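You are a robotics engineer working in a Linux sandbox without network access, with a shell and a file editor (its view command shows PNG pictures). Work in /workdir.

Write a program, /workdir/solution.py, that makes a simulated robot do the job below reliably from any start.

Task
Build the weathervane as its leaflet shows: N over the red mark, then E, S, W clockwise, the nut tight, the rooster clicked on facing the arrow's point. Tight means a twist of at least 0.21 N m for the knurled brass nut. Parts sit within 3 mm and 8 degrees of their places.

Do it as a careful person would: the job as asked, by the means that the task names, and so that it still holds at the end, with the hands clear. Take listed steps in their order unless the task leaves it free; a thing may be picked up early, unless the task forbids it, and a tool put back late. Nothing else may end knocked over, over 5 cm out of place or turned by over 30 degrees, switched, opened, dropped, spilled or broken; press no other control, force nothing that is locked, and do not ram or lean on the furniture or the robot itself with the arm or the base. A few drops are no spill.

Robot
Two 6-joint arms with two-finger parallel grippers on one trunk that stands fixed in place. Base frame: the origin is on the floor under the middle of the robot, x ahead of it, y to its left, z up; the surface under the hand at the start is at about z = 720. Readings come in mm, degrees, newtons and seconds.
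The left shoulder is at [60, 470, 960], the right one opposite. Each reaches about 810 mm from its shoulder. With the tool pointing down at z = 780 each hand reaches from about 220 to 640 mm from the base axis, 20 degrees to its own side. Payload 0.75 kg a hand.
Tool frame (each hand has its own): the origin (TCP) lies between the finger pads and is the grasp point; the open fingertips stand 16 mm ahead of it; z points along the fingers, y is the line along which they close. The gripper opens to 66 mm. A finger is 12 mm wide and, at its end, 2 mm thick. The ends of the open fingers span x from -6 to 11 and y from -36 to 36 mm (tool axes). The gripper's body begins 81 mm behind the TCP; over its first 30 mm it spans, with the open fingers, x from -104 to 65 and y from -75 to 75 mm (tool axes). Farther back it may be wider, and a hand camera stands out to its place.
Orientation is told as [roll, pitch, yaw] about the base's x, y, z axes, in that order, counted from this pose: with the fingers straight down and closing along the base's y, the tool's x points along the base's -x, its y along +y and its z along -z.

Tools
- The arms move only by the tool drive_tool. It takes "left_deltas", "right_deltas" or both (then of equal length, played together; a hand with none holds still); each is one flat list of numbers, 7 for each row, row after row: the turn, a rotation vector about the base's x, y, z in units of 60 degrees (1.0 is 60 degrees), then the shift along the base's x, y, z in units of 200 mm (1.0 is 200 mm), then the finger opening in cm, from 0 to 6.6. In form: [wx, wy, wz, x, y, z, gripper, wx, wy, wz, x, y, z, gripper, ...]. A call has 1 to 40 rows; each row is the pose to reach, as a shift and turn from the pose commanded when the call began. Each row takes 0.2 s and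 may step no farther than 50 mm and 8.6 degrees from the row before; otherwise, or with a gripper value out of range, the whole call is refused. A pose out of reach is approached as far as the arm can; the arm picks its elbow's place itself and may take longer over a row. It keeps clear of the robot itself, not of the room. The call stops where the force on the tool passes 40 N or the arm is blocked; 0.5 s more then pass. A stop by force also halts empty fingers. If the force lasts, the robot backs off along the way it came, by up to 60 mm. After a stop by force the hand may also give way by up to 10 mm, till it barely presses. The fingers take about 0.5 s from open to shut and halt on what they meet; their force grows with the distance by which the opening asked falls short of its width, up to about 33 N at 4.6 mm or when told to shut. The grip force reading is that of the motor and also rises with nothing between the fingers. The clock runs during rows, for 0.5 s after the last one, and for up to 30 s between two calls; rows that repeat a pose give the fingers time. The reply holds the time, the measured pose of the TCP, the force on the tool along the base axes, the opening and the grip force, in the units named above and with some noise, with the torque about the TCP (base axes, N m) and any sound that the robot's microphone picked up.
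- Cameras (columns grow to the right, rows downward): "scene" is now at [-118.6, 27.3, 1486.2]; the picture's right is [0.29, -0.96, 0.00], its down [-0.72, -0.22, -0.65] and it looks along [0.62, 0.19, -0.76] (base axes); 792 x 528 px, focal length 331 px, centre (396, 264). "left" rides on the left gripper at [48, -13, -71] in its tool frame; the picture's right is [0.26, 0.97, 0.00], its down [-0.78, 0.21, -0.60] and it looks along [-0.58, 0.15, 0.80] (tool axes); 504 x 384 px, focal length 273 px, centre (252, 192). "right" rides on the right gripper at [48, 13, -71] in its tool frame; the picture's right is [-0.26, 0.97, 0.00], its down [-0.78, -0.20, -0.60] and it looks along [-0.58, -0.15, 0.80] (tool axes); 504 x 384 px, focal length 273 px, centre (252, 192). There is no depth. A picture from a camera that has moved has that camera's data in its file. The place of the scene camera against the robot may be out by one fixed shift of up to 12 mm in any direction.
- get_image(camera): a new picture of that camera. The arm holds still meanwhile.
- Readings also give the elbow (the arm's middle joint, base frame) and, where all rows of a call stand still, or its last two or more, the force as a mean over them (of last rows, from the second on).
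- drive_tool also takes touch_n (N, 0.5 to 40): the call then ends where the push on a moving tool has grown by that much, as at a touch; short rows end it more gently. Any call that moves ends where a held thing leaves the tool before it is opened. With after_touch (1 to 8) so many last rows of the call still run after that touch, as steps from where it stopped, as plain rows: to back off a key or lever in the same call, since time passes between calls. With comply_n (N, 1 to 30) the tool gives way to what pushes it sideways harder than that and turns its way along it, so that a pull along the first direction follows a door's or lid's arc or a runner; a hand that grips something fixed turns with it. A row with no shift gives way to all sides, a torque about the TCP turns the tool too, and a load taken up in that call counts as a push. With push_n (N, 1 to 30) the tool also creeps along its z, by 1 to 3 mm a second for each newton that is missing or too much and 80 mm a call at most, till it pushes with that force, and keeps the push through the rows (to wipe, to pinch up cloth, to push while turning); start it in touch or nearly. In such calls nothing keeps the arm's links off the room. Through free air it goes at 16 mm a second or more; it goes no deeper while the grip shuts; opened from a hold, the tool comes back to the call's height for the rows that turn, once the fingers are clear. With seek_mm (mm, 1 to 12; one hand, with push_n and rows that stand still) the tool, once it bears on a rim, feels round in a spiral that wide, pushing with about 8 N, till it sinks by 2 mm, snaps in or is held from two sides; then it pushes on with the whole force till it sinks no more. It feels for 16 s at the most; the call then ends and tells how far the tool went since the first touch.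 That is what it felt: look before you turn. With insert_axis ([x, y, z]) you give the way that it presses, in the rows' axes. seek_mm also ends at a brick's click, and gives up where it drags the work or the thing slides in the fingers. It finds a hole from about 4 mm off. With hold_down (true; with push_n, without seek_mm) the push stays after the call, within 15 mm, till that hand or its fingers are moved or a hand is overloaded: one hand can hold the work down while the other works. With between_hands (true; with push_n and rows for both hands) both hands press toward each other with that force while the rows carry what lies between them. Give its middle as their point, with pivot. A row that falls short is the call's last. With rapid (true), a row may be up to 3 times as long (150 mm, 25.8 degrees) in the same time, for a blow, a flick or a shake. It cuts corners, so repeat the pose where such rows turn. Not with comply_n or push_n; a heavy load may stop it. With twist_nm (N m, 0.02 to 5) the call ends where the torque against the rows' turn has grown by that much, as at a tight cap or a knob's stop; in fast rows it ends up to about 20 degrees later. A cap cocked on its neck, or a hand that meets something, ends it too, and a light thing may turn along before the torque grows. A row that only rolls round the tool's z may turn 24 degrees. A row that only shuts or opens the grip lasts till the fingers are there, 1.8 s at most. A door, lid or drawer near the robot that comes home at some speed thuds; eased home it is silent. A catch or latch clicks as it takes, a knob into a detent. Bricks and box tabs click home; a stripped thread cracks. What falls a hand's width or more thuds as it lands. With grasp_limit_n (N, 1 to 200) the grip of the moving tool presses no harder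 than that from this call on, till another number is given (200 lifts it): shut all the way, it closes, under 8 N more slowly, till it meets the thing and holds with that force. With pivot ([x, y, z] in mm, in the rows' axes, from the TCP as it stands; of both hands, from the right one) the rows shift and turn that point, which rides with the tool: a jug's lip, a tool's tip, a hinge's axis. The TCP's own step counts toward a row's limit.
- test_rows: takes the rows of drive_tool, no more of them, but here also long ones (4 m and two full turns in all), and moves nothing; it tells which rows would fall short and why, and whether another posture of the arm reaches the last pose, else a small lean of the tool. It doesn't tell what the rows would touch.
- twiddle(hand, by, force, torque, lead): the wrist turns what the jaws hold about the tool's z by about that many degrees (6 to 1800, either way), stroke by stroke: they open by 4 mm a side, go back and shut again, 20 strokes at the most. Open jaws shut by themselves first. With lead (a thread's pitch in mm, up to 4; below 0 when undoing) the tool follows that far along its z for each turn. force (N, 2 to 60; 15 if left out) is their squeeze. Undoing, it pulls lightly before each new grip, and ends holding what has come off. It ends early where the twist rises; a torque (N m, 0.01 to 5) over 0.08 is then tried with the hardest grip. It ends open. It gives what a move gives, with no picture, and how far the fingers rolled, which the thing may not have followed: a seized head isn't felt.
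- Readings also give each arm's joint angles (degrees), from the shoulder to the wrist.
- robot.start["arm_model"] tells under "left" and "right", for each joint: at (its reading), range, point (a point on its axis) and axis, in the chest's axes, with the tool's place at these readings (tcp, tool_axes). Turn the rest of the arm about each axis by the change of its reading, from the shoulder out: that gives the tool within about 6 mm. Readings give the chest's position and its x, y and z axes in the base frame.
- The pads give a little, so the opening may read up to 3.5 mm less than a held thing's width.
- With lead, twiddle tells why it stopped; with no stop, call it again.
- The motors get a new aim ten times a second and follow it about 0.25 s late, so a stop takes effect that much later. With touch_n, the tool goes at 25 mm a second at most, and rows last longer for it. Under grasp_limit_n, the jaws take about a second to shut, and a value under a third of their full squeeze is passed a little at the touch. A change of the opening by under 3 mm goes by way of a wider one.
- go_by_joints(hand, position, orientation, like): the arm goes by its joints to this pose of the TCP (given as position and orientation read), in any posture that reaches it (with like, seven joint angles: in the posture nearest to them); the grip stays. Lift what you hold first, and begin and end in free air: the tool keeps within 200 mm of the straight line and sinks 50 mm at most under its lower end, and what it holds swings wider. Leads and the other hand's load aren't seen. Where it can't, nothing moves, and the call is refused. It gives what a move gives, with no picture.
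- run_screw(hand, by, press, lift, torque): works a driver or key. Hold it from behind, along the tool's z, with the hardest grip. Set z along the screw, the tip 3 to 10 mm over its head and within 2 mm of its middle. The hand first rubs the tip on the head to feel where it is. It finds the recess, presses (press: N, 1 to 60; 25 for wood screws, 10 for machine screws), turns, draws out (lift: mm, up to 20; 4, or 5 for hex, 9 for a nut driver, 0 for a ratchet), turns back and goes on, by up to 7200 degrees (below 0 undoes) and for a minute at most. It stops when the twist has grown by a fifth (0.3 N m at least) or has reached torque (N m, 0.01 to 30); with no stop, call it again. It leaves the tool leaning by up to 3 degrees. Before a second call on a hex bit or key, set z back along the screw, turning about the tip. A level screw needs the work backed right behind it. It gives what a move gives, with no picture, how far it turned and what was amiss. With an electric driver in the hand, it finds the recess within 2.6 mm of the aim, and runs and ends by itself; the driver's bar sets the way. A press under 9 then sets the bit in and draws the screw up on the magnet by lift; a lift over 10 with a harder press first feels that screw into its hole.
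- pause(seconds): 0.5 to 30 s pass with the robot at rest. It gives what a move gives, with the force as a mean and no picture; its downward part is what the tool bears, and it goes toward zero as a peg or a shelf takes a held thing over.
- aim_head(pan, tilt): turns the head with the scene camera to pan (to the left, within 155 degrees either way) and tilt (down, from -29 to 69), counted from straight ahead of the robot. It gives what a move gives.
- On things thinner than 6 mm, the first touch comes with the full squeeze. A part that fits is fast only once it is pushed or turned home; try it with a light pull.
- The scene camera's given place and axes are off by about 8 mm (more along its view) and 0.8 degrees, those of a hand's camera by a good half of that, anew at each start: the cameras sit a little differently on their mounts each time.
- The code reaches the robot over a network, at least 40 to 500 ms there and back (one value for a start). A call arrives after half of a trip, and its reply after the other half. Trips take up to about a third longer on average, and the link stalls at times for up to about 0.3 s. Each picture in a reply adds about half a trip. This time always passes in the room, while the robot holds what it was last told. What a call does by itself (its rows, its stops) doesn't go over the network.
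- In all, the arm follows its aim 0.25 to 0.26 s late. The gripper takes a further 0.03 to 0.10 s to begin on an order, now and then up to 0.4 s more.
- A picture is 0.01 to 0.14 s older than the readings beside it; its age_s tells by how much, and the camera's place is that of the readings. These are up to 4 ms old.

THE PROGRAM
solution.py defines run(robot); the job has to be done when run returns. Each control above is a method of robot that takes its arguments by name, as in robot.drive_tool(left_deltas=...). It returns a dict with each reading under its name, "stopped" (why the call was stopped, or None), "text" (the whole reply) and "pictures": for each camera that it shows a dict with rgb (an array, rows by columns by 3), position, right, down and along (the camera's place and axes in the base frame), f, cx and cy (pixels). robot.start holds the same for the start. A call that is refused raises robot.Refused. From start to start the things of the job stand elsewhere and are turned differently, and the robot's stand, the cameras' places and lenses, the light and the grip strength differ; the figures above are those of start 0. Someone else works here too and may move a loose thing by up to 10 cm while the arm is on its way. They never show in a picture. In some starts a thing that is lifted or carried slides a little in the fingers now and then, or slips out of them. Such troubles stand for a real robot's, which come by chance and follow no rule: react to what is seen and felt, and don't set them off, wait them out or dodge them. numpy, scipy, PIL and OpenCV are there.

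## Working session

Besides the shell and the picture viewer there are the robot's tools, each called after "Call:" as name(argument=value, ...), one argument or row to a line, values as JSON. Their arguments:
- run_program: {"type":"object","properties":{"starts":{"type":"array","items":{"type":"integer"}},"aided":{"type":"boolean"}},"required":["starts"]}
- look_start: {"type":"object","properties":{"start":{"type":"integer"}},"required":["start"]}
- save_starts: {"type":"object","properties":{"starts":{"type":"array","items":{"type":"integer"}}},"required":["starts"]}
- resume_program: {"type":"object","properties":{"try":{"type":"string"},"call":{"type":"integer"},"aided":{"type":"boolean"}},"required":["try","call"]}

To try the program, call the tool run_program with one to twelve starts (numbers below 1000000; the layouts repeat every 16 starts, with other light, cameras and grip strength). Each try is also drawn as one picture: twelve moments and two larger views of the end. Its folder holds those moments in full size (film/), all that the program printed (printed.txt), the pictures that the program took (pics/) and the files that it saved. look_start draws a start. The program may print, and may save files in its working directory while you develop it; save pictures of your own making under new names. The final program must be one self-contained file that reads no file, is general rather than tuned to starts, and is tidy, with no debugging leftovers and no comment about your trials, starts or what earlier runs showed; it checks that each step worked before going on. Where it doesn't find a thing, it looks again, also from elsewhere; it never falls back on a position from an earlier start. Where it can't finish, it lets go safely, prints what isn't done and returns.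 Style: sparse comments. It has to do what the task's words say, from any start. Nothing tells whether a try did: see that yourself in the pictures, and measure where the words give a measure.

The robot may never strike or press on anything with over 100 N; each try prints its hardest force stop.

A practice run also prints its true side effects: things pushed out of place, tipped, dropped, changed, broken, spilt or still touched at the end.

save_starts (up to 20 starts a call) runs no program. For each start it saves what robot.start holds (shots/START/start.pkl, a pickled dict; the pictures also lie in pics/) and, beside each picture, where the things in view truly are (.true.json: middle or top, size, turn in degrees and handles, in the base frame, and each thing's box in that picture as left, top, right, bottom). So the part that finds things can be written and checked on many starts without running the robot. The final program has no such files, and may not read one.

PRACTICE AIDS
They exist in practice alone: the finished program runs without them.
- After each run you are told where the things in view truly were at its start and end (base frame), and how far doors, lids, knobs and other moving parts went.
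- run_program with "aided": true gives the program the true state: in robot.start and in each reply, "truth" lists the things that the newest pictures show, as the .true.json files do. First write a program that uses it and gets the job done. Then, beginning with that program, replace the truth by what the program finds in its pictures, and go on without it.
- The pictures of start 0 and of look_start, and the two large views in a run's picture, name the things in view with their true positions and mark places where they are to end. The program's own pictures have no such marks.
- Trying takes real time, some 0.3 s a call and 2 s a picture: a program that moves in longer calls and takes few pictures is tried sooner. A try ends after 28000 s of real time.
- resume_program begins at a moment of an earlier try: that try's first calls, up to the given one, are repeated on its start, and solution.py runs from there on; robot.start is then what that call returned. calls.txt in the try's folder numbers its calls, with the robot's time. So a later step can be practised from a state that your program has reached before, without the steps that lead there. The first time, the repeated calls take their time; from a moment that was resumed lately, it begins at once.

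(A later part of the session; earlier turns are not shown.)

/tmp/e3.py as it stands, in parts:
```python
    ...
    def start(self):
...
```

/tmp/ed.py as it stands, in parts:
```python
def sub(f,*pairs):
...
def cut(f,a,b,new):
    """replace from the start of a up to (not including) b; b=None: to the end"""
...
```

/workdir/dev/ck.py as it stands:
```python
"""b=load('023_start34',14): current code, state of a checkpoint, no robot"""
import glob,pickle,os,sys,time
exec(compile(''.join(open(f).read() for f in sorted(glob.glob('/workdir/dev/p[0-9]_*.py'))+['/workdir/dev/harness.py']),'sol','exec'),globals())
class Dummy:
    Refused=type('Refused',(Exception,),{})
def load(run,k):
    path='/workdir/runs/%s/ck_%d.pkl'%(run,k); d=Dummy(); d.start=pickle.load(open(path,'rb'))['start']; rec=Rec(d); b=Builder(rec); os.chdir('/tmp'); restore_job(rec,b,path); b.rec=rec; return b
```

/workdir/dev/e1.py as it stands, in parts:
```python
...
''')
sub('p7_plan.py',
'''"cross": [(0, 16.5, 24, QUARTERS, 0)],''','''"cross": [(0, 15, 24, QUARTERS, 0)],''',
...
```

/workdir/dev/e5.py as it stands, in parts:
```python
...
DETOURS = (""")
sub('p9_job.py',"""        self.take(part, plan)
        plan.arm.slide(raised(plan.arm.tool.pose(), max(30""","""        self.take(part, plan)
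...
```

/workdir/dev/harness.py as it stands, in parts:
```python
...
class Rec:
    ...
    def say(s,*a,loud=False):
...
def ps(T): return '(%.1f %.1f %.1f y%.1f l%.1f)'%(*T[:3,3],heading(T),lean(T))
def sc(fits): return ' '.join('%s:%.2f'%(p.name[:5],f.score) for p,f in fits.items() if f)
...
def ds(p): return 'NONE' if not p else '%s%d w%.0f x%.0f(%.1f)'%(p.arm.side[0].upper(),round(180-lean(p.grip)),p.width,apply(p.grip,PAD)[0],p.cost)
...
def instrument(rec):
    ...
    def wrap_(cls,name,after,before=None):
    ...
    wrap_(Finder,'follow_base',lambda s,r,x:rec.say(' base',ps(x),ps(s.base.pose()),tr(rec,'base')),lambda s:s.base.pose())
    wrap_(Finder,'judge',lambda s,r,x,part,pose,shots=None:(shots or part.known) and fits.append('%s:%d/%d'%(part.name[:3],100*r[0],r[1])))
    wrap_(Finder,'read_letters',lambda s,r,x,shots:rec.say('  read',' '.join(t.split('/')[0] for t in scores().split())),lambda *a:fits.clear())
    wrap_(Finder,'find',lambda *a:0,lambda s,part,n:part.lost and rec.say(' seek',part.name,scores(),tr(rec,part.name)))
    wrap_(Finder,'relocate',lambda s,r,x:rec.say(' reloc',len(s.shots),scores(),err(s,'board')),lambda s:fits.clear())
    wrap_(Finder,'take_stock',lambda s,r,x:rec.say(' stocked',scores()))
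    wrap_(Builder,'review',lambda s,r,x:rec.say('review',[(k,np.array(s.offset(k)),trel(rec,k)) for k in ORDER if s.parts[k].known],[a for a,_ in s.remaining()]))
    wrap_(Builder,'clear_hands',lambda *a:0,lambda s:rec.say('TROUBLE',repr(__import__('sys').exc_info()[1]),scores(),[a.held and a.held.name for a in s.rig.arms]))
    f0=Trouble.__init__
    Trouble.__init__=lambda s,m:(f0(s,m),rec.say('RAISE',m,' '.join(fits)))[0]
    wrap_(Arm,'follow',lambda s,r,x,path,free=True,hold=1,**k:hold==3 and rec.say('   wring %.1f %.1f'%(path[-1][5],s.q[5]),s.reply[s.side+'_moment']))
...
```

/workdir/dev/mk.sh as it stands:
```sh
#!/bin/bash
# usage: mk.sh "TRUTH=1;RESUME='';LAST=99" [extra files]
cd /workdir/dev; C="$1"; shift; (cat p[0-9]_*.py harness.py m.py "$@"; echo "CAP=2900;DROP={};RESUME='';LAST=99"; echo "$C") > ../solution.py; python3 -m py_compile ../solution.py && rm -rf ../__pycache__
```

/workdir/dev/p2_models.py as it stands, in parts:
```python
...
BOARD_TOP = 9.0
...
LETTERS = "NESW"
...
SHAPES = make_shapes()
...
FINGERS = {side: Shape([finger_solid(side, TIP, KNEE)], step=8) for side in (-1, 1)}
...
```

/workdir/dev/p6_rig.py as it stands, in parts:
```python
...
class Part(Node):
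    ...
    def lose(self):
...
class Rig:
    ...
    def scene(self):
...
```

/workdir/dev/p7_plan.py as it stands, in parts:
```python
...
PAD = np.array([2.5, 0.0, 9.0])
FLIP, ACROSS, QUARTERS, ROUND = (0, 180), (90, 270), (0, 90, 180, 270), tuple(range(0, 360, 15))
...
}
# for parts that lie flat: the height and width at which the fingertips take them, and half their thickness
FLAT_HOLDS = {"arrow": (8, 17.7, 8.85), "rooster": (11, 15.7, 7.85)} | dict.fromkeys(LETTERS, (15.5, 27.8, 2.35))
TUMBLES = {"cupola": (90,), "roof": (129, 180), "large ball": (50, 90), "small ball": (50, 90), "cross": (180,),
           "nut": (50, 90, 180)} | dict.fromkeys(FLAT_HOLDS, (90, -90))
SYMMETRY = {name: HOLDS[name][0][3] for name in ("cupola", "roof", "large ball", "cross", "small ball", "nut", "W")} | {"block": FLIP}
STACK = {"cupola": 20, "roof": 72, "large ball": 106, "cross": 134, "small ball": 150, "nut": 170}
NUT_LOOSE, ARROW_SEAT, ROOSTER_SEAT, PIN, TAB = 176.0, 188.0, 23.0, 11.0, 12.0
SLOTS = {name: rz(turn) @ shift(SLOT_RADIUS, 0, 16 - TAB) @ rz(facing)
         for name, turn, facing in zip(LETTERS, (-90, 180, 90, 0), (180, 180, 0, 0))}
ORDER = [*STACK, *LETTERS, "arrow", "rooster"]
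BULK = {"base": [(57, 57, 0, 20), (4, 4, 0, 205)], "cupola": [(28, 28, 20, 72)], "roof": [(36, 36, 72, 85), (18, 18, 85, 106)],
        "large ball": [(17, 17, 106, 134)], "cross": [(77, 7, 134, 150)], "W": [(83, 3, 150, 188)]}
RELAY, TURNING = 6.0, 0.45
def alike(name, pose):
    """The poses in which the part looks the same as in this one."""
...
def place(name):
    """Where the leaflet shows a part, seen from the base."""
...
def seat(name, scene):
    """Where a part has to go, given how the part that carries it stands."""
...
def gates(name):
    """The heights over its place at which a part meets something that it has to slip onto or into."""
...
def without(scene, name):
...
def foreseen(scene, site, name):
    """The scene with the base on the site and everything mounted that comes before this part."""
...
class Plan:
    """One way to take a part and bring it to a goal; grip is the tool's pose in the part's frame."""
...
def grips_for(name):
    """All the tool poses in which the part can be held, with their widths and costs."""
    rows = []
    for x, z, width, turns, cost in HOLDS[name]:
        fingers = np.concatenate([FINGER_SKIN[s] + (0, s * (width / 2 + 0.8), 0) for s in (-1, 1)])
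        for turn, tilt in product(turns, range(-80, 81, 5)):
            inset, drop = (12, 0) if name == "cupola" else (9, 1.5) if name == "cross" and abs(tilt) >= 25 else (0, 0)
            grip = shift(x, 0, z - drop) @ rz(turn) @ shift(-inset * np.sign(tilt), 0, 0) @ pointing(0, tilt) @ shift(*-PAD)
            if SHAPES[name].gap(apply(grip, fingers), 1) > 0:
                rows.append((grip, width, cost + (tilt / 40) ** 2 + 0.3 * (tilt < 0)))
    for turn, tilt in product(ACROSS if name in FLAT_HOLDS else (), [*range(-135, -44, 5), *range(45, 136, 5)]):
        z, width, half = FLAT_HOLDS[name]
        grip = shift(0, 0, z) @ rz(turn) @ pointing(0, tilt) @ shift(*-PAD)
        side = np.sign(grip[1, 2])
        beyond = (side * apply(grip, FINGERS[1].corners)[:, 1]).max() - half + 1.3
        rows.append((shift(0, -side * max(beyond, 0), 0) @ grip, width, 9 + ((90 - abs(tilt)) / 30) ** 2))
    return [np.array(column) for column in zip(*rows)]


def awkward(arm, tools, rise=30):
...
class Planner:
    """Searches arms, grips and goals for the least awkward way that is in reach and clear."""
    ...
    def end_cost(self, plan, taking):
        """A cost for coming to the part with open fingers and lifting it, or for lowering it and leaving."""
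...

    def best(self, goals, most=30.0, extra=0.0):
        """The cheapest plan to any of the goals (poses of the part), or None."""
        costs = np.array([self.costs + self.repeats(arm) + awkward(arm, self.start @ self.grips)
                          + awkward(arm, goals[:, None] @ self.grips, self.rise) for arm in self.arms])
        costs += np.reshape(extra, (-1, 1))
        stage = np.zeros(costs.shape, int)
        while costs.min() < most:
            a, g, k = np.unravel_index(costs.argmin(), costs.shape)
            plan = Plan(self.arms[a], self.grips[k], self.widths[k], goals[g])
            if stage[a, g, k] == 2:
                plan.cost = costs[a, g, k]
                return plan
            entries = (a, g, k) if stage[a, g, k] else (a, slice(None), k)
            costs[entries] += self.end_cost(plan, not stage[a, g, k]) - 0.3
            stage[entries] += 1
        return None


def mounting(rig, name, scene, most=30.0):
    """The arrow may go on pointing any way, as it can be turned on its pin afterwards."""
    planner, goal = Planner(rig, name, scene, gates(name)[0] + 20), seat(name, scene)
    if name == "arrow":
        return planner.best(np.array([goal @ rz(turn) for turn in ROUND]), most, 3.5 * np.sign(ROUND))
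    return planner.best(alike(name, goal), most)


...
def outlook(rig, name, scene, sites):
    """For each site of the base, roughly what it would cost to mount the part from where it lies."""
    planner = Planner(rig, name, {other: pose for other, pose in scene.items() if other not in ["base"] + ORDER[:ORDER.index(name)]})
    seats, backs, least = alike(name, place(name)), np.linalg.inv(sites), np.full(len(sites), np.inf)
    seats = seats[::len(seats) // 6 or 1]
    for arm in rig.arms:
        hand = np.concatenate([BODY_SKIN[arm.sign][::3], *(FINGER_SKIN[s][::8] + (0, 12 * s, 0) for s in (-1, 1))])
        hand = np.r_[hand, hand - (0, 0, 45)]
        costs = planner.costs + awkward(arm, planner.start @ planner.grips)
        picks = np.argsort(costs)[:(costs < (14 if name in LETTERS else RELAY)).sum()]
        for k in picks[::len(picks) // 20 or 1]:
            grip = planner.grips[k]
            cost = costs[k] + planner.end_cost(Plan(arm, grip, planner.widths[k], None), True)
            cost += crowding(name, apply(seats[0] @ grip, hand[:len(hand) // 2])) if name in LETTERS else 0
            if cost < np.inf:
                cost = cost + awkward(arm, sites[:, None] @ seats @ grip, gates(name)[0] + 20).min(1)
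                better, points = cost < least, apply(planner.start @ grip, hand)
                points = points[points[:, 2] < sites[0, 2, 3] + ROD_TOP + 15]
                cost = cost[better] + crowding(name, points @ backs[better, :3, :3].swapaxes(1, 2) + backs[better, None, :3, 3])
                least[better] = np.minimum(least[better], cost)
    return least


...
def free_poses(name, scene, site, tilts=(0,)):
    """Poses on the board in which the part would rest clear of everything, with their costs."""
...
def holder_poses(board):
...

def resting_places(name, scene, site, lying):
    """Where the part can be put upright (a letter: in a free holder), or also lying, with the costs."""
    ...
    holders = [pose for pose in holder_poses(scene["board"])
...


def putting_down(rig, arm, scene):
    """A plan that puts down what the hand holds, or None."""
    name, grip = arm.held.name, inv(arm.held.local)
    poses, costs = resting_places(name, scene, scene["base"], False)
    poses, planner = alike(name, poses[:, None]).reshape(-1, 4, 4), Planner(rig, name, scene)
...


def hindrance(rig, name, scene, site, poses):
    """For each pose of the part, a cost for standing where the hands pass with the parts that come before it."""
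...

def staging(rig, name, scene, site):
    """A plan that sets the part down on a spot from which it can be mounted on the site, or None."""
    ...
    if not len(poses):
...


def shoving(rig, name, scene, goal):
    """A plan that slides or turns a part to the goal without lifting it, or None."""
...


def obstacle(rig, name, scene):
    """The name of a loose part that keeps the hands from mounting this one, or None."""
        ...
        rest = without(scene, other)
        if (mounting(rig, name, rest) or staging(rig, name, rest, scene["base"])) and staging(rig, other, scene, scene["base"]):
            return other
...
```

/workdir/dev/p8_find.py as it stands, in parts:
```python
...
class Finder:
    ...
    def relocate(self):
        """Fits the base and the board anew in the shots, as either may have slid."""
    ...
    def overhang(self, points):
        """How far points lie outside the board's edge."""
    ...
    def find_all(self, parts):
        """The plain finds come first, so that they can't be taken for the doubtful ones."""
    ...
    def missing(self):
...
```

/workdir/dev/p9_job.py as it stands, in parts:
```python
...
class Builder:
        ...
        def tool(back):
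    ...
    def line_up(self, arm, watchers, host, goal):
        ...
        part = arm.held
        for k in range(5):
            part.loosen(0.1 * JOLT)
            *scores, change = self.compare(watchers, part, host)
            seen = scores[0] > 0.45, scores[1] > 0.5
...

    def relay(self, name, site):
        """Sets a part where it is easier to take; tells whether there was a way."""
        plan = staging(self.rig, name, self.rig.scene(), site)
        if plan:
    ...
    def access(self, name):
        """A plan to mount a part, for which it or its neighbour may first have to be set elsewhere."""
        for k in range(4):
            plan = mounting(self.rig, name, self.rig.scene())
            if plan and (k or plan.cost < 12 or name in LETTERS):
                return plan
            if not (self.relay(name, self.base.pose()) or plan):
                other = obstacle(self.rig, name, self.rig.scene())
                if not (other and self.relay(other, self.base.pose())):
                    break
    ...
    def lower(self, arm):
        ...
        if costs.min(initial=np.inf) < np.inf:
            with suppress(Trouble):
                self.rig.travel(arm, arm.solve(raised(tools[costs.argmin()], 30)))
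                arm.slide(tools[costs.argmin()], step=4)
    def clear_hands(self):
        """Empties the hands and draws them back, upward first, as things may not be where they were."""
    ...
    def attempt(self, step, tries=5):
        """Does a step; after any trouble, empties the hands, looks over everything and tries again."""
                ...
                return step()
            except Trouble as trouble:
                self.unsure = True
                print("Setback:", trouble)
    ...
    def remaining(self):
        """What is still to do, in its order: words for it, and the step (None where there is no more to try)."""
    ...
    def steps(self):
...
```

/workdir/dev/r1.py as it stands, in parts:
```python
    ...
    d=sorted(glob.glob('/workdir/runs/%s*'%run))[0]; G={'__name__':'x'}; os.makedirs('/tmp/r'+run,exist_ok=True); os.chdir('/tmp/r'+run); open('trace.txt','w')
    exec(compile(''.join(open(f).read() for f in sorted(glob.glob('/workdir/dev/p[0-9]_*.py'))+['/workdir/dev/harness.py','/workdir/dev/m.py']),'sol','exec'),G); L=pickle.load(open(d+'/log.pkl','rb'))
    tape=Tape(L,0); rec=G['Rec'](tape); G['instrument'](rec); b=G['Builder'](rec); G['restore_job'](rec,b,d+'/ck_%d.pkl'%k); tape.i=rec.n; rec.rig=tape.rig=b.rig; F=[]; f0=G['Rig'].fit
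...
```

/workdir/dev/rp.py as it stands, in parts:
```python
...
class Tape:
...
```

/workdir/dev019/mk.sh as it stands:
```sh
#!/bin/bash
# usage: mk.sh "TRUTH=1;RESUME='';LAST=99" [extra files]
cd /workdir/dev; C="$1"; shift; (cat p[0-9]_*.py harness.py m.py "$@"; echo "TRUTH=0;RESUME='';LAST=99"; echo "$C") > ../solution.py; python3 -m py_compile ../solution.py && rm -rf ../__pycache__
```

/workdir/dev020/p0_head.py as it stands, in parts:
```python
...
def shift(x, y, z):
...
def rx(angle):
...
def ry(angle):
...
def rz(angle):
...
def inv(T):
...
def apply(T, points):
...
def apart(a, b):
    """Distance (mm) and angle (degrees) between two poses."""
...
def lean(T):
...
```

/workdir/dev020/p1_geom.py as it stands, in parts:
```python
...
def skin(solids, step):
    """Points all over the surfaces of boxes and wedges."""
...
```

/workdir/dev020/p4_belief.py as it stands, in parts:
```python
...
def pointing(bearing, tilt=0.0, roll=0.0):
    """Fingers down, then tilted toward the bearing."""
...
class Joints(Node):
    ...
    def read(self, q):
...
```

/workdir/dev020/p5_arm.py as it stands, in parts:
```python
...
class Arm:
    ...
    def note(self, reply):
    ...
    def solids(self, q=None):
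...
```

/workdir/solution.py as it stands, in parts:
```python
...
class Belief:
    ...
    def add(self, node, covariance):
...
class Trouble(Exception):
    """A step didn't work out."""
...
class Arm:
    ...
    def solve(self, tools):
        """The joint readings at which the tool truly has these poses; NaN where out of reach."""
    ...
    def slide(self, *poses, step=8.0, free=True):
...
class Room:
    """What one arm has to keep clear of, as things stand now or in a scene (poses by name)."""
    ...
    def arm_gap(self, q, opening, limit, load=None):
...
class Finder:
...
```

```bash
cd /workdir/dev; export OMP_NUM_THREADS=1; cp p7_plan.py old_p7.txt; cat > e6.py <<'E'
from ed import *
sub('p7_plan.py',
'''# for parts that lie flat: the height and width at which the fingertips take them, and half their thickness
FLAT_HOLDS = {"arrow": (8, 17.7, 8.85), "rooster": (11, 15.7, 7.85)} | dict.fromkeys(LETTERS, (15.5, 27.8, 2.35))
''','''FLAT_HOLDS = {
    # for parts that lie flat: where the fingertips go (x, z), the width, the line of closing, the height over the ground
    "N": [(0, 30, 26.8, 0, 2.35), (13.5, 31.7, 36.7, 90, 2.35), (-13.5, 31.7, 36.7, 90, 2.35)],
    "E": [(0, 15.5, 27.8, 0, 2.35), (0, 47, 23.6, 0, 2.35), (0, 25.2, 50.4, 90, 2.35)],
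    "S": [(0, 15.5, 27.8, 0, 2.35), (0, 25, 25.4, 0, 2.35), (0, 25.2, 50.4, 90, 2.35)],
    "W": [(0, 15.5, 27.8, 0, 2.35), (0, 48.5, 37.2, 0, 2.35), (13.5, 31.7, 37, 90, 2.35), (-13.5, 31.7, 37, 90, 2.35)],
    "arrow": [(0, 8, 17.7, 0, 8.85)] + [(x, 18.7, 4.9, 90, 7) for x in (-45, -20, 20, 45)],
    "rooster": [(0, 9, 15.7, 0, 7.85), (-8.5, 46.5, 32.4, -70, 5)],
}
''',
'''    for turn, tilt in product(ACROSS if name in FLAT_HOLDS else (), [*range(-135, -44, 5), *range(45, 136, 5)]):
        z, width, half = FLAT_HOLDS[name]
        grip = shift(0, 0, z) @ rz(turn) @ pointing(0, tilt) @ shift(*-PAD)
        side = np.sign(grip[1, 2])
        beyond = (side * apply(grip, FINGERS[1].corners)[:, 1]).max() - half + 1.3
        rows.append((shift(0, -side * max(beyond, 0), 0) @ grip, width, 9 + ((90 - abs(tilt)) / 30) ** 2))
''','''    for (x, z, width, line, height), turn, side, slant in product(FLAT_HOLDS.get(name, ()), ACROSS, (-1, 1), range(-48, 49, 8)):
        grip = shift(x, 0, z) @ ry(line) @ rz(turn) @ pointing(0, 90 * side + slant) @ shift(*-PAD)
        down = np.sign(grip[1, 2])
        beyond = (down * apply(grip, FINGERS[1].corners)[:, 1]).max() - height + 1.3
        rows.append((shift(0, -down * max(beyond, 0), 0) @ grip, width, 9 + bool(line) + (slant / 30) ** 2))
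''',
'''    def best(self, goals, most''','''    def ease(self, arm, poses, taking, picks, exact):
        """For each of the picked grips, the cost at the best of the poses; only if exact is the room around them heeded."""
        costs = awkward(arm, poses[:, None] @ self.grips[picks], self.rise)
        least = costs.min(0, initial=np.inf)
        for i in np.flatnonzero(least < np.inf) if exact else ():
            plans = (Plan(arm, self.grips[picks[i]], self.widths[picks[i]], poses[k]) for k in np.argsort(costs[:, i])[:1 if taking else 3])
            least[i] += next((cost for cost in (self.end_cost(plan, taking) for plan in plans) if cost < np.inf), np.inf)
        return least

    def best(self, goals, most''',
'''def mounting(rig, name, scene, most=30.0):
    """The arrow may go on pointing any way, as it can be turned on its pin afterwards."""
    planner, goal = Planner(rig, name, scene, gates(name)[0] + 20), seat(name, scene)
    if name == "arrow":
        return planner.best(np.array([goal @ rz(turn) for turn in ROUND]), most, 3.5 * np.sign(ROUND))
    return planner.best(alike(name, goal), most)
''','''def seats(name, scene):
    """The poses in which a part may go on; the arrow can be turned on its pin afterwards."""
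    return alike("nut" if name == "arrow" else name, seat(name, scene))


def mounting(rig, name, scene, most=30.0):
    return Planner(rig, name, scene, gates(name)[0] + 20).best(seats(name, scene), most, 3.5 * np.sign(ROUND) if name == "arrow" else 0)
''',
'''    seats, backs, least = alike(name, place(name)), np.linalg.inv(sites), np.full(len(sites), np.inf)
    seats = seats[::len(seats) // 6 or 1]
''','''    places, backs, least = alike(name, place(name)), np.linalg.inv(sites), np.full(len(sites), np.inf)
    places = places[::len(places) // 6 or 1]
''','apply(seats[0] @ grip','apply(places[0] @ grip','sites[:, None] @ seats @ grip','sites[:, None] @ places @ grip')
cut('p7_plan.py','def resting_places(','def putting_down(','''def resting_places(name, scene, site, flat=False):
    """Where the part can be put upright (a letter: in a free holder), or else lying as it does now, with the costs."""
    if flat:
        return free_poses(name, scene, site, [min(TUMBLES[name], key=lambda tilt: np.linalg.norm((rx(tilt) - scene[name])[2, :3]))]
                          if name in FLAT_HOLDS else [tilt for tilt in TUMBLES[name] if tilt not in (50, 180)] or TUMBLES[name])
    if name not in LETTERS:
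        return free_poses(name, scene, site)
    poses = [pose for pose in holder_poses(scene["board"]) if all(apart(pose, other)[0] > 20 for other in without(scene, name).values())]
    return np.reshape(poses, (-1, 4, 4)), np.zeros(len(poses))


''')
sub('p7_plan.py','resting_places(name, scene, scene["base"], False)','resting_places(name, scene, scene["base"])')
cut('p7_plan.py','def staging(','def shoving(','''def staging(rig, name, scene, site, flat=False):
    """A plan that stands the part (or lays it flat) on a spot from which it can be mounted on the site, or None."""
    lying, ahead = lean(scene[name]) > 25, foreseen(scene, site, name)
    planner, mounter = Planner(rig, name, scene), Planner(rig, name, ahead, gates(name)[0] + 20)
    poses, costs = resting_places(name, scene, site, flat)
    picks = np.arange(len(planner.grips))
    picks = picks[(picks % (7 if SYMMETRY.get(name) is ROUND else 3 if name == "arrow" else 2) == 0) | (lying & (planner.costs >= 9))]
    leaving = [planner.ease(arm, alike(name, scene[name]), True, picks, lying and name in FLAT_HOLDS) for arm in rig.arms]
    if not len(poses) or np.min(leaving) == np.inf:
        return None
    first, second = [], []
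    for arm, away in zip(rig.arms, leaving):
        there = np.array([planner.costs[picks] + awkward(arm, pose @ planner.grips[picks]) for pose in poses])
        goals = seats(name, ahead) if lying else alike(name, seat(name, ahead))
        arriving = mounter.ease(arm, goals, False, picks, flat)
        if flat:
            stands, prices = resting_places(name, scene, site)
            arriving = np.minimum(arriving, RELAY + planner.ease(arm, stands[np.argsort(prices)[:150]], False, picks, True))
        first.append((there + away).min(1))
        second.append((there + arriving).min(1))
    costs += np.min(first, 0) + 1.5 * np.min(second, 0) + hindrance(rig, name, scene, site, poses)
    for _ in range(14):
        if costs.min() < np.inf:
            pose = poses[costs.argmin()]
            plan = planner.best(alike(name, pose), 16 + 20 * lying)
            if plan and (mounting(rig, name, {**ahead, name: pose}, 30 if lying or name in LETTERS else RELAY)
                         or flat and staging(rig, name, {**scene, name: pose}, site)):
                return plan
            similar = (poses[:, :3, :3] * pose[:3, :3]).sum((1, 2)) > 2.6
            costs += 4 * similar * (np.linalg.norm(poses[:, :2, 3] - pose[:2, 3], axis=1) < 40)
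            costs[(poses == pose).all((1, 2))] = np.inf
    return None


def relaying(rig, name, scene, site):
    return staging(rig, name, scene, site) or (staging(rig, name, scene, site, True) if lean(scene[name]) > 25 else None)


''')
sub('p7_plan.py','''(mounting(rig, name, rest) or staging(rig, name, rest, scene["base"])) and staging(rig, other''','''(mounting(rig, name, rest) or relaying(rig, name, rest, scene["base"])) and staging(rig, other''')
sub('p9_job.py','plan = staging(self.rig','plan = relaying(self.rig')
E
python3 e6.py; cat > v3.py <<'E'
from ck import *
rng=np.random.default_rng(int(sys.argv[1]))
runs=['023_start%d'%s for s in (20,23,26,28,30,31,32,38,34,21)]
for it in range(int(sys.argv[2])):
    run=runs[rng.integers(len(runs))]; k=int(rng.choice([9,10,11,12,13,14]))
    try: b=load(run,k)
    except FileNotFoundError: continue
    rig=b.rig; todo=[n for n in ORDER if not rig.parts[n].built]
    if not todo or todo[0] in STACK: continue
    name=todo[0]; full=rig.scene(); sc=without(full,name); sh=SHAPES[name]
    others=np.concatenate([apply(p,SHAPES[o].points) for o,p in sc.items() if o!='board']+[apply(sc['board'],skin(SHAPES['board'].solids[1:],4))]); tree=cKDTree(others[others[:,2]<760,:2])
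    while 1:
        T=rz(rng.uniform(0,360))@rx(rng.choice([90,-90])); T[:2,3]=full[name][:2,3]+rng.normal(size=2)*35+(sc['base']-full[name])[:2,3]*rng.uniform(0,.25)-apply(T,sh.middle)[:2]
        over=b.finder.overhang(apply(T,sh.points[::4]))
        T[2,3]=sc['board'][2,3]+BOARD_TOP*(over.min()<0)-apply(T,sh.corners)[:,2].min()
        if tree.query(apply(T,sh.points)[:,:2])[0].min()>3 and (over.max()<0 or over.min()>3): break
    sc[name]=T; t=time.time()
    m=mounting(rig,name,sc); s=o=None
    if not m or m.cost>=12 and name not in LETTERS: s=relaying(rig,name,sc,sc['base'])
    if not m and not s: o=obstacle(rig,name,sc)
    print(run,k,name,T[:2,3].round(),'pin->%.0f'%math.degrees(math.atan2(T[1,2],T[0,2])),'up %d'%T[2,1],'mount',ds(m),'stage',ds(s),s and 'lean %.0f'%lean(s.goal),o,'%.0fs'%(time.time()-t),flush=True)
    pickle.dump((run,k,name,T),open('/tmp/case_%s_%d.pkl'%(sys.argv[1],it),'wb')) if not (m or s or o) else 0
E
(timeout 300 python3 v3.py 1 40 > /tmp/v3a.txt 2>&1 &) ; timeout 300 python3 v3.py 2 40 > /tmp/v3b.txt 2>&1; sleep 3; cat /tmp/v3a.txt /tmp/v3b.txt | cut -c10-
```

```text
30 12 E [481. -61.] pin->1 up -1 mount NONE stage R106 w28 x0(17.8) lean 90 None 8s
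31 9 N [493.  60.] pin->-180 up 1 mount NONE stage R90 w37 x14(17.3) lean 90 None 10s
26 9 N [397.   5.] pin->-75 up -1 mount NONE stage L98 w27 x0(17.2) lean 90 None 9s
30 12 E [462.  65.] pin->-48 up 1 mount NONE stage NONE None None 85s
32 11 N [350. -63.] pin->-153 up 1 mount NONE stage NONE None None 36s
23 13 arrow [ 503. -159.] pin->16 up 1 mount R90 w5 x-45(13.0) stage R90 w5 x45(14.3) lean 90 None 39s
20 14 rooster [373.  17.] pin->-7 up 1 mount L90 w16 x0(17.6) stage L98 w16 x0(18.5) lean 90 None 12s
20 12 E [ 443. -125.] pin->40 up -1 mount NONE stage R90 w50 x0(19.5) lean 90 None 11s
28 13 arrow [328.  69.] pin->72 up 1 mount L90 w5 x45(13.0) stage L90 w5 x45(9.6) lean 90 None 37s
28 13 arrow [314.  69.] pin->49 up 1 mount L90 w5 x45(13.6) stage L90 w5 x-45(13.1) lean 90 None 39s
20 9 N [385.  30.] pin->-132 up 1 mount NONE stage L90 w37 x14(20.6) lean 90 None 8s
38 9 N [316.  26.] pin->21 up -1 mount R90 w27 x0(16.5) stage NONE None None 0s
38 14 rooster [491.  41.] pin->-109 up 1 mount NONE stage R42 w16 x0(25.4) lean 0 None 3s
28 14 rooster [585. -16.] pin->117 up 1 mount NONE stage NONE None None 0s
34 10 E [542. -22.] pin->158 up -1 mount NONE stage NONE None None 3s
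28 12 E [491.   6.] pin->-102 up 1 mount NONE stage R58 w24 x0(17.4) lean 0 None 1s
28 11 E [502.  67.] pin->-124 up -1 mount NONE stage R58 w28 x0(18.7) lean 90 None 8s
26 11 E [553.  61.] pin->-131 up -1 mount R58 w24 x0(15.3) stage NONE None None 0s
38 11 E [396. -26.] pin->-22 up -1 mount NONE stage L106 w28 x0(18.1) lean 90 None 9s
31 10 N [398. -13.] pin->95 up -1 mount NONE stage L90 w27 x0(15.8) lean 90 None 15s
31 9 N [402.  -4.] pin->111 up -1 mount NONE stage L98 w27 x0(15.8) lean 90 None 14s
21 13 arrow [ 490. -122.] pin->-16 up 1 mount R90 w5 x-20(20.1) stage R90 w5 x20(21.5) lean 90 None 39s
26 9 N [424. -29.] pin->-164 up -1 mount L66 w27 x0(13.8) stage NONE None None 0s
32 13 arrow [ 401. -147.] pin->7 up 1 mount R90 w5 x-45(14.8) stage R90 w18 x0(13.5) lean 90 None 43s
38 12 E [448.  33.] pin->162 up 1 mount NONE stage L42 w24 x0(21.9) lean 90 None 8s
34 10 E [550.   8.] pin->-162 up 1 mount NONE stage NONE None W 24s
20 11 E [331.  27.] pin->-55 up -1 mount NONE stage L106 w28 x0(17.3) lean 90 None 10s
21 13 arrow [ 523. -141.] pin->3 up 1 mount R90 w5 x-45(13.9) stage R90 w5 x45(15.0) lean 90 None 41s
30 13 arrow [538.  72.] pin->73 up -1 mount L90 w5 x-20(13.1) stage L50 w6 x0(12.1) lean 0 None 8s
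38 14 rooster [381.  41.] pin->-33 up -1 mount L98 w32 x-8(22.3) stage R100 w32 x-8(13.7) lean 90 None 20s
38 14 rooster [441. -89.] pin->58 up 1 mount NONE stage R93 w32 x-8(9.5) lean 90 None 21s
```

```bash
cd /workdir/dev; grep -n "def relaying\|def ease\|def seats\|DODGES" p*.py; ls /tmp/case_*; pgrep -fa python | head
```

```text
p6_rig.py:11:DODGES = ((0, 4), (0, 9), (0, 18), (0, 30), (0, 45), (6, 0), (-6, 0), (8, 14), (-8, 14))
p6_rig.py:79:            stops += [q + (aside, -lift, 0, 0, 0, 0) for aside, lift in DODGES]
p7_plan.py:182:    def ease(self, arm, poses, taking, picks, exact):
p7_plan.py:209:def seats(name, scene):
p7_plan.py:403:def relaying(rig, name, scene, site):
/tmp/case_1_13.pkl
/tmp/case_1_3.pkl
/tmp/case_1_4.pkl
/tmp/case_2_0.pkl
```

```bash
cd /workdir/runs; for d in 023*; do echo $d $(grep '== step' $d/trace.txt | sed -n '1p;2p;9p;$p' | tr '\n' ' ') $(stat -c %y $d/trace.txt | cut -c12-19); done; grep -h "set down" 0{19,20,23}*/trace.txt | grep -i "arr\|roo.ter" | sed 's/.*(/(/' | cut -c1-150; nproc; free -m
```

```text
023_start19 [46 155s 958r] == step 1 cpu 148 [85 277s 1439r] == step 2 cpu 215 [490 1191s 2864r] == step 9 cpu 304 [586 1376s 3175r] == step 12 cpu 326 06:53:54
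023_start20 [55 186s 1238r] == step 1 cpu 191 [73 259s 1494r] == step 2 cpu 230 [392 938s 2618r] == step 9 cpu 299 [587 1318s 3242r] == step 16 cpu 351 06:11:36
023_start21 [44 144s 913r] == step 1 cpu 152 [83 254s 1475r] == step 2 cpu 231 [392 934s 2603r] == step 9 cpu 298 [518 1168s 2984r] == step 13 cpu 327 06:16:56
023_start23 [52 157s 1097r] == step 1 cpu 177 [72 228s 1555r] == step 2 cpu 255 [446 998s 2810r] == step 9 cpu 340 [688 1453s 3664r] == step 17 cpu 402 06:18:08
023_start26 [47 169s 938r] == step 1 cpu 145 [99 296s 2178r] == step 2 cpu 515 [413 960s 3298r] == step 9 cpu 579 [705 1631s 4409r] == step 16 cpu 698 06:30:32
023_start28 [59 254s 1399r] == step 1 cpu 216 [112 427s 2092r] == step 2 cpu 417 [431 1243s 3436r] == step 9 cpu 497 [633 1716s 4260r] == step 16 cpu 550 06:27:38
023_start30 [50 185s 1217r] == step 1 cpu 189 [102 316s 1913r] == step 2 cpu 359 [433 1032s 3102r] == step 9 cpu 424 [683 1515s 3998r] == step 16 cpu 494 06:24:11
023_start31 [51 185s 1123r] == step 1 cpu 173 [92 306s 1582r] == step 2 cpu 240 [398 1020s 2725r] == step 9 cpu 307 [604 1459s 3458r] == step 16 cpu 365 06:14:39
023_start32 [52 172s 1077r] == step 1 cpu 177 [69 245s 1473r] == step 2 cpu 236 [392 1015s 2712r] == step 9 cpu 310 [687 1706s 3859r] == step 17 cpu 397 06:20:57
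023_start33 [50 147s 1144r] == step 1 cpu 189 [85 244s 1539r] == step 2 cpu 245 [407 943s 2737r] == step 9 cpu 309 [511 1137s 3070r] == step 12 cpu 336 06:18:44
023_start34 [53 191s 1307r] == step 1 cpu 202 [89 293s 1687r] == step 2 cpu 277 [382 917s 2722r] == step 9 cpu 337 [546 1222s 3248r] == step 14 cpu 379 06:19:11
023_start38 [48 160s 1046r] == step 1 cpu 172 [111 334s 1839r] == step 2 cpu 306 [496 1203s 3160r] == step 9 cpu 417 [701 1596s 3898r] == step 16 cpu 469 06:21:37
(384.6 276.9 732.1 y29.7 l0.4) rooster true [384.0, 273.0, 777.0] yaw 30.0 tilt 0 z [729.0, 825.0]
(486.7 65.0 730.0 y179.7 l0.3) cupola true [490.0, 62.0, 755.0] yaw 179.0 tilt 0 z [729.0, 781.0]
(612.6 65.4 728.4 y-59.7 l0.9) arrow true [609.0, 57.0, 746.0] yaw -61.0 tilt 0 z [729.0, 762.0]
(362.3 17.8 730.1 y30.0 l0.5) arrow true [365.0, 18.0, 746.0] yaw 30.0 tilt 0 z [729.0, 763.0]
(327.1 61.1 730.0 y149.3 l0.4) small ball true [328.0, 60.0, 739.0] yaw -4.0 tilt 0 z [729.0, 749.0]
(556.1 -7.0 729.4 y-60.1 l0.4) rooster true [558.0, -2.0, 777.0] yaw -60.0 tilt 0 z [729.0, 825.0]
(535.5 -89.0 729.9 y-89.5 l0.7) arrow true [528.0, -88.0, 746.0] yaw -89.0 tilt 0 z [729.0, 763.0]
(420.3 -209.9 730.2 y90.4 l1.2) arrow true [417.0, -214.0, 746.0] yaw 90.0 tilt 0 z [729.0, 762.0]
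(478.8 -60.4 731.6 y-90.4 l1.3) arrow true [470.0, -62.0, 746.0] yaw -91.0 tilt 0 z [729.0, 762.0]
(467.6 90.9 728.1 y90.9 l1.7) arrow true [468.0, 93.0, 746.0] yaw 90.0 tilt 0 z [729.0, 762.0]
(341.6 42.0 729.3 y60.3 l0.9) arrow true [344.0, 38.0, 746.0] yaw 59.0 tilt 0 z [729.0, 763.0]
(561.3 -8.9 729.1 y-60.3 l0.5) rooster true [560.0, -5.0, 777.0] yaw -61.0 tilt 0 z [729.0, 825.0]
(531.9 -89.7 731.7 y-90.3 l0.5) arrow true [527.0, -86.0, 746.0] yaw -90.0 tilt 0 z [729.0, 763.0]
2
               total        used        free      shared  buff/cache   available
Mem:            3987         287        3787          13          73        3699
Swap:              0           0           0
```

```bash
cd /workdir/dev; export OMP_NUM_THREADS=1; cat > e7.py <<'E'
from ed import *
cut('p7_plan.py','def relaying(','def shoving(','')
sub('p7_plan.py','''        if (mounting(rig, name, rest) or relaying(rig, name, rest, scene["base"])) and staging(rig, other, scene, scene["base"]):
            return other
''','''        helps = mounting(rig, name, rest) or any(staging(rig, name, rest, scene["base"], flat) for flat in (False, True))
        if helps and staging(rig, other, scene, scene["base"]):
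            return other
''','''    lying, ahead = lean(scene[name]) > 25, foreseen(scene, site, name)
''','''    lying, ahead = lean(scene[name]) > 25, foreseen(scene, site, name)
    if flat and not lying:
        return None
''')
sub('p9_job.py','''    def relay(self, name, site):''','''    def relay(self, name, site, flat=False):''','plan = relaying(self.rig, name, self.rig.scene(), site)','plan = staging(self.rig, name, self.rig.scene(), site, flat)',
'''        for k in range(4):
            plan = mounting(self.rig, name, self.rig.scene())
''','''        for k in range(5):
            plan, site = mounting(self.rig, name, self.rig.scene()), self.base.pose()
''','''            if not (self.relay(name, self.base.pose()) or plan):''','''            if not (self.relay(name, site) or plan or self.relay(name, site, flat=True)):''',
'''self.relay(other, self.base.pose())''','''self.relay(other, site)''',
'''            except Trouble as trouble:
                self.unsure = True''','''            except Exception as trouble:
                self.unsure = True''','''        with suppress(Trouble):
            self.attempt(self.prepare''','''        with suppress(Exception):
            self.attempt(self.prepare''')
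sub('harness.py','''    f0=Trouble.__init__
''','''    rng=np.random.default_rng(int(abs(sum(rec.start['left_position']+rec.start['right_position']))*10)); todo={k for k,p in DROP.items() if rng.random()<p}
    if 'letter' in todo: todo.add(LETTERS[rng.integers(4)])
    rec.say('will drop',todo)
    def drop(s,r,x,part,plan):
        if part.name in todo and s.tight:
            todo.discard(part.name); arm=plan.arm; T=arm.tool.pose(); way=shift(*(rng.uniform(0,.2)*(s.base.pose()-part.pose())[:2,3]+rng.normal(size=2)*12),rng.uniform(10,60))@T
            q=arm.solve(way)
            if not np.isnan(q).any() and Room(s.rig,arm).arm_gap(q,arm.opening,8)>=8: arm.slide(way)
            rec.say('DROP',part.name,ps(part.pose())); arm.grip(min(66,arm.opening+25)); arm.grip(0); arm.grip(0)
    wrap_(Builder,'lift',drop)
    wrap_(Builder,'relay',lambda s,r,x,name,site,flat=False:r or rec.say('no relay',name,flat))
    def guard(name):
        f=getattr(Builder,name)
        def g(s):
            try: return f(s)
            except Trouble: raise
            except Exception: rec.say('BUG',_tb.format_exc()); raise
        setattr(Builder,name,g)
    for name in ('next_step','prepare','review'): guard(name)
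    f1=Finder.take_stock
    def ts(s):
        try: return f1(s)
        except Trouble: raise
        except Exception: rec.say('BUG',_tb.format_exc()); raise
    Finder.take_stock=ts
    f0=Trouble.__init__
''',"""CAP=1e9
class""","""CAP=1e9;DROP={}
class""")
E
python3 e7.py
cat > pz_run.txt <<'E'


def run(robot):
    builder = Builder(robot)
    try:
        for step in builder.steps():
            step()
    except Exception as trouble:
        print("Giving up:", trouble)
    finally:
        builder.clear_hands()
    for words, _ in builder.remaining():
        print("Not done:", words)
E
cat > mkfinal.sh <<'E'
#!/bin/bash
cd /workdir/dev; cat p[0-9]_*.py pz_run.txt > ../solution.py; python3 -m py_compile ../solution.py && rm -rf ../__pycache__
E
chmod +x mkfinal.sh; timeout 500 python3 r1.py 023_start33 "[12]" 30 2>&1 | cut -c1-200 | tail -40
```

```text
[0 0s 0r] will drop set()
[519 1162s 1r] took E R35 w5 x0(2.0) open 4.2 R.E:63 R.arr:- R.roo:- err [-0.1  1.3 -0.5]
[521 1164s 2r]  lifted R.E:84 in hand [-0.8 -0.9 -0.6 -1.5 -0.1 -0.1] 4.2
[524 1179s 3r]   see (-64.9 0.2 37.3 y-0.1 l0.2) R.van:- R.cro:- R.E:83 (-63.8 1.3 36.4 y-0.0 l0.8) T(-2 -63 37 y90 l1)
[527 1184s 5r]   see (-66.3 0.5 37.1 y-0.0 l0.7) L.van:72 R.van:- L.cro:71 L.E:75 R.cro:- R.E:81 (-65.2 1.5 37.3 y-0.1 l0.9) T(-2 -65 37 y90 l1)
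[533 1191s 6r]   see (-65.2 0.3 19.6 y0.4 l0.4) L.van:74 R.van:- L.cro:70 L.E:74 R.cro:- R.E:84 (-64.5 1.5 19.6 y0.3 l0.6) T(-2 -65 20 y90 l1)
[539 1208s 6r] !! drive_tool ['the right tool went since the first touch: [-3.0, -2.9, -12.0]', 'stopped in row 2 (right hand): it sank and bears again, or is held from t
[540 1208s 6r]   pressed (4,) {'seek_mm': 3} moved [ -3.2  -2.7 -12.4]
[542 1211s 6r]  thread True [ 0.1  0.1 -0.2 -0.4  0.5  0.1] [0.0, 0.8, 5.9] T(-2 -65 4 y90 l3)
[547 1215s 7r]   see (-66.1 0.1 4.0 y-0.0 l0.0) L.van:72 R.van:73 L.cro:69 L.E:69 R.cro:82 R.E:76 (-65.6 -4.8 3.7 y0.2 l6.0) T(-1 -66 4 y90 l0)
[547 1215s 7r] mounted E [0. 0. 0.] T(-65 -0 138 y1 l0)
```

```bash
cd /workdir/dev; export OMP_NUM_THREADS=1; cat > v5.py <<'E'
from rp import *
d='/workdir/runs/023_start21'; G={'__name__':'x'}; os.makedirs('/tmp/rv5',exist_ok=True); os.chdir('/tmp/rv5'); open('trace.txt','w')
exec(compile(''.join(open(f).read() for f in sorted(glob.glob('/workdir/dev/p[0-9]_*.py'))+['/workdir/dev/harness.py','/workdir/dev/m.py']),'sol','exec'),G); L=pickle.load(open(d+'/log.pkl','rb'))
tape=Tape(L,0); rec=G['Rec'](tape); G['instrument'](rec); b=G['Builder'](rec); G['restore_job'](rec,b,d+'/ck_13.pkl'); tape.i=rec.n=529; rec.rig=tape.rig=b.rig
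b.parts['arrow'].lose(); b.parts['E'].lose()
F=b.finder; F.shots=[]; b.rig.searching=True
imgs=[i for i in range(530,len(L)) if L[i][0]=='get_image' and L[i][1]['camera']!='scene'][:10]
for i in imgs:
    tape.i=i-1; [a.note(next(x[2] for x in L[i::-1] if x[0]!='get_image')) for a in b.rig.arms]
    F.shots.append(G['Shot'](b.rig,b.rig.arms[L[i][1]['camera']=='right']))
F.relocate()
F.inspect=lambda *a:print('inspect',a); F.fill_gaps=lambda:0
F.find_all(F.missing())
print(''.join(l[:200]+'\n' for l in open('trace.txt').read().splitlines()[-30:]))
E
timeout 500 python3 v5.py 2>&1 | tail -30
```

```text
inspect (array([344.5,  82.2, 892.1]),)
[0 0s 0r] will drop set()
[539 0s 8r]  reloc 10 R.bas:- R.bas:- R.bas:- R.bas:- L.boa:75 L.boa:83 L.boa:81 L.boa:78 L.boa:71 R.boa:84 R.boa:87 R.boa:73 R.boa:63 R.boa:86 err [1. 1. 0.] yaw -0 lean 0/0
[539 0s 8r]  seek arrow  arrow true [544.0, -116.0, 738.0] yaw -64.0 tilt 90 z [714.0, 762.0]
[539 0s 17r]   cands arrow  10 [(52, 272, 13, 16, 4), (47, 140, 146, -1, 24), (46, 123, 142, 3, 22)]
[539 0s 29r]   cands arrow tumbled 10 [(69, 141, 111, 18, 91), (60, 126, 144, 19, 93), (45, 75, 163, 8, 90)]
[539 0s 30r]  found arrow L.arr:43 L.arr:- L.arr:- L.arr:64 L.arr:68 R.arr:- R.arr:79 R.arr:75 R.arr:79 R.arr:- err [1. 0. 0.] yaw 10 lean 91/90
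[539 0s 30r]  seek E  E true [343.0, 81.0, 892.0] yaw -75.0 tilt 0 z [867.0, 917.0]
[539 0s 32r]   cands E  10 [(66, -67, -72, 149, 2), (66, -67, -72, 149, 2), (66, -67, -72, 149, 2)]
[539 0s 32r]  found E L.E:77 L.E:- L.E:- L.E:- L.E:- R.E:- R.E:- R.E:- R.E:- R.E:71 err [-1. -0.  1.] yaw 1 lean 1/0
```

```bash
cd /workdir/dev; ./mk.sh "RESUME='';LAST=99;CAP=3000;DROP=dict(letter=.6,arrow=.4,rooster=.45)"; rm -rf ../dev024; mkdir ../dev024; cp p[0-9]_*.py harness.py m.py ../dev024
```

```text
(no output)
```

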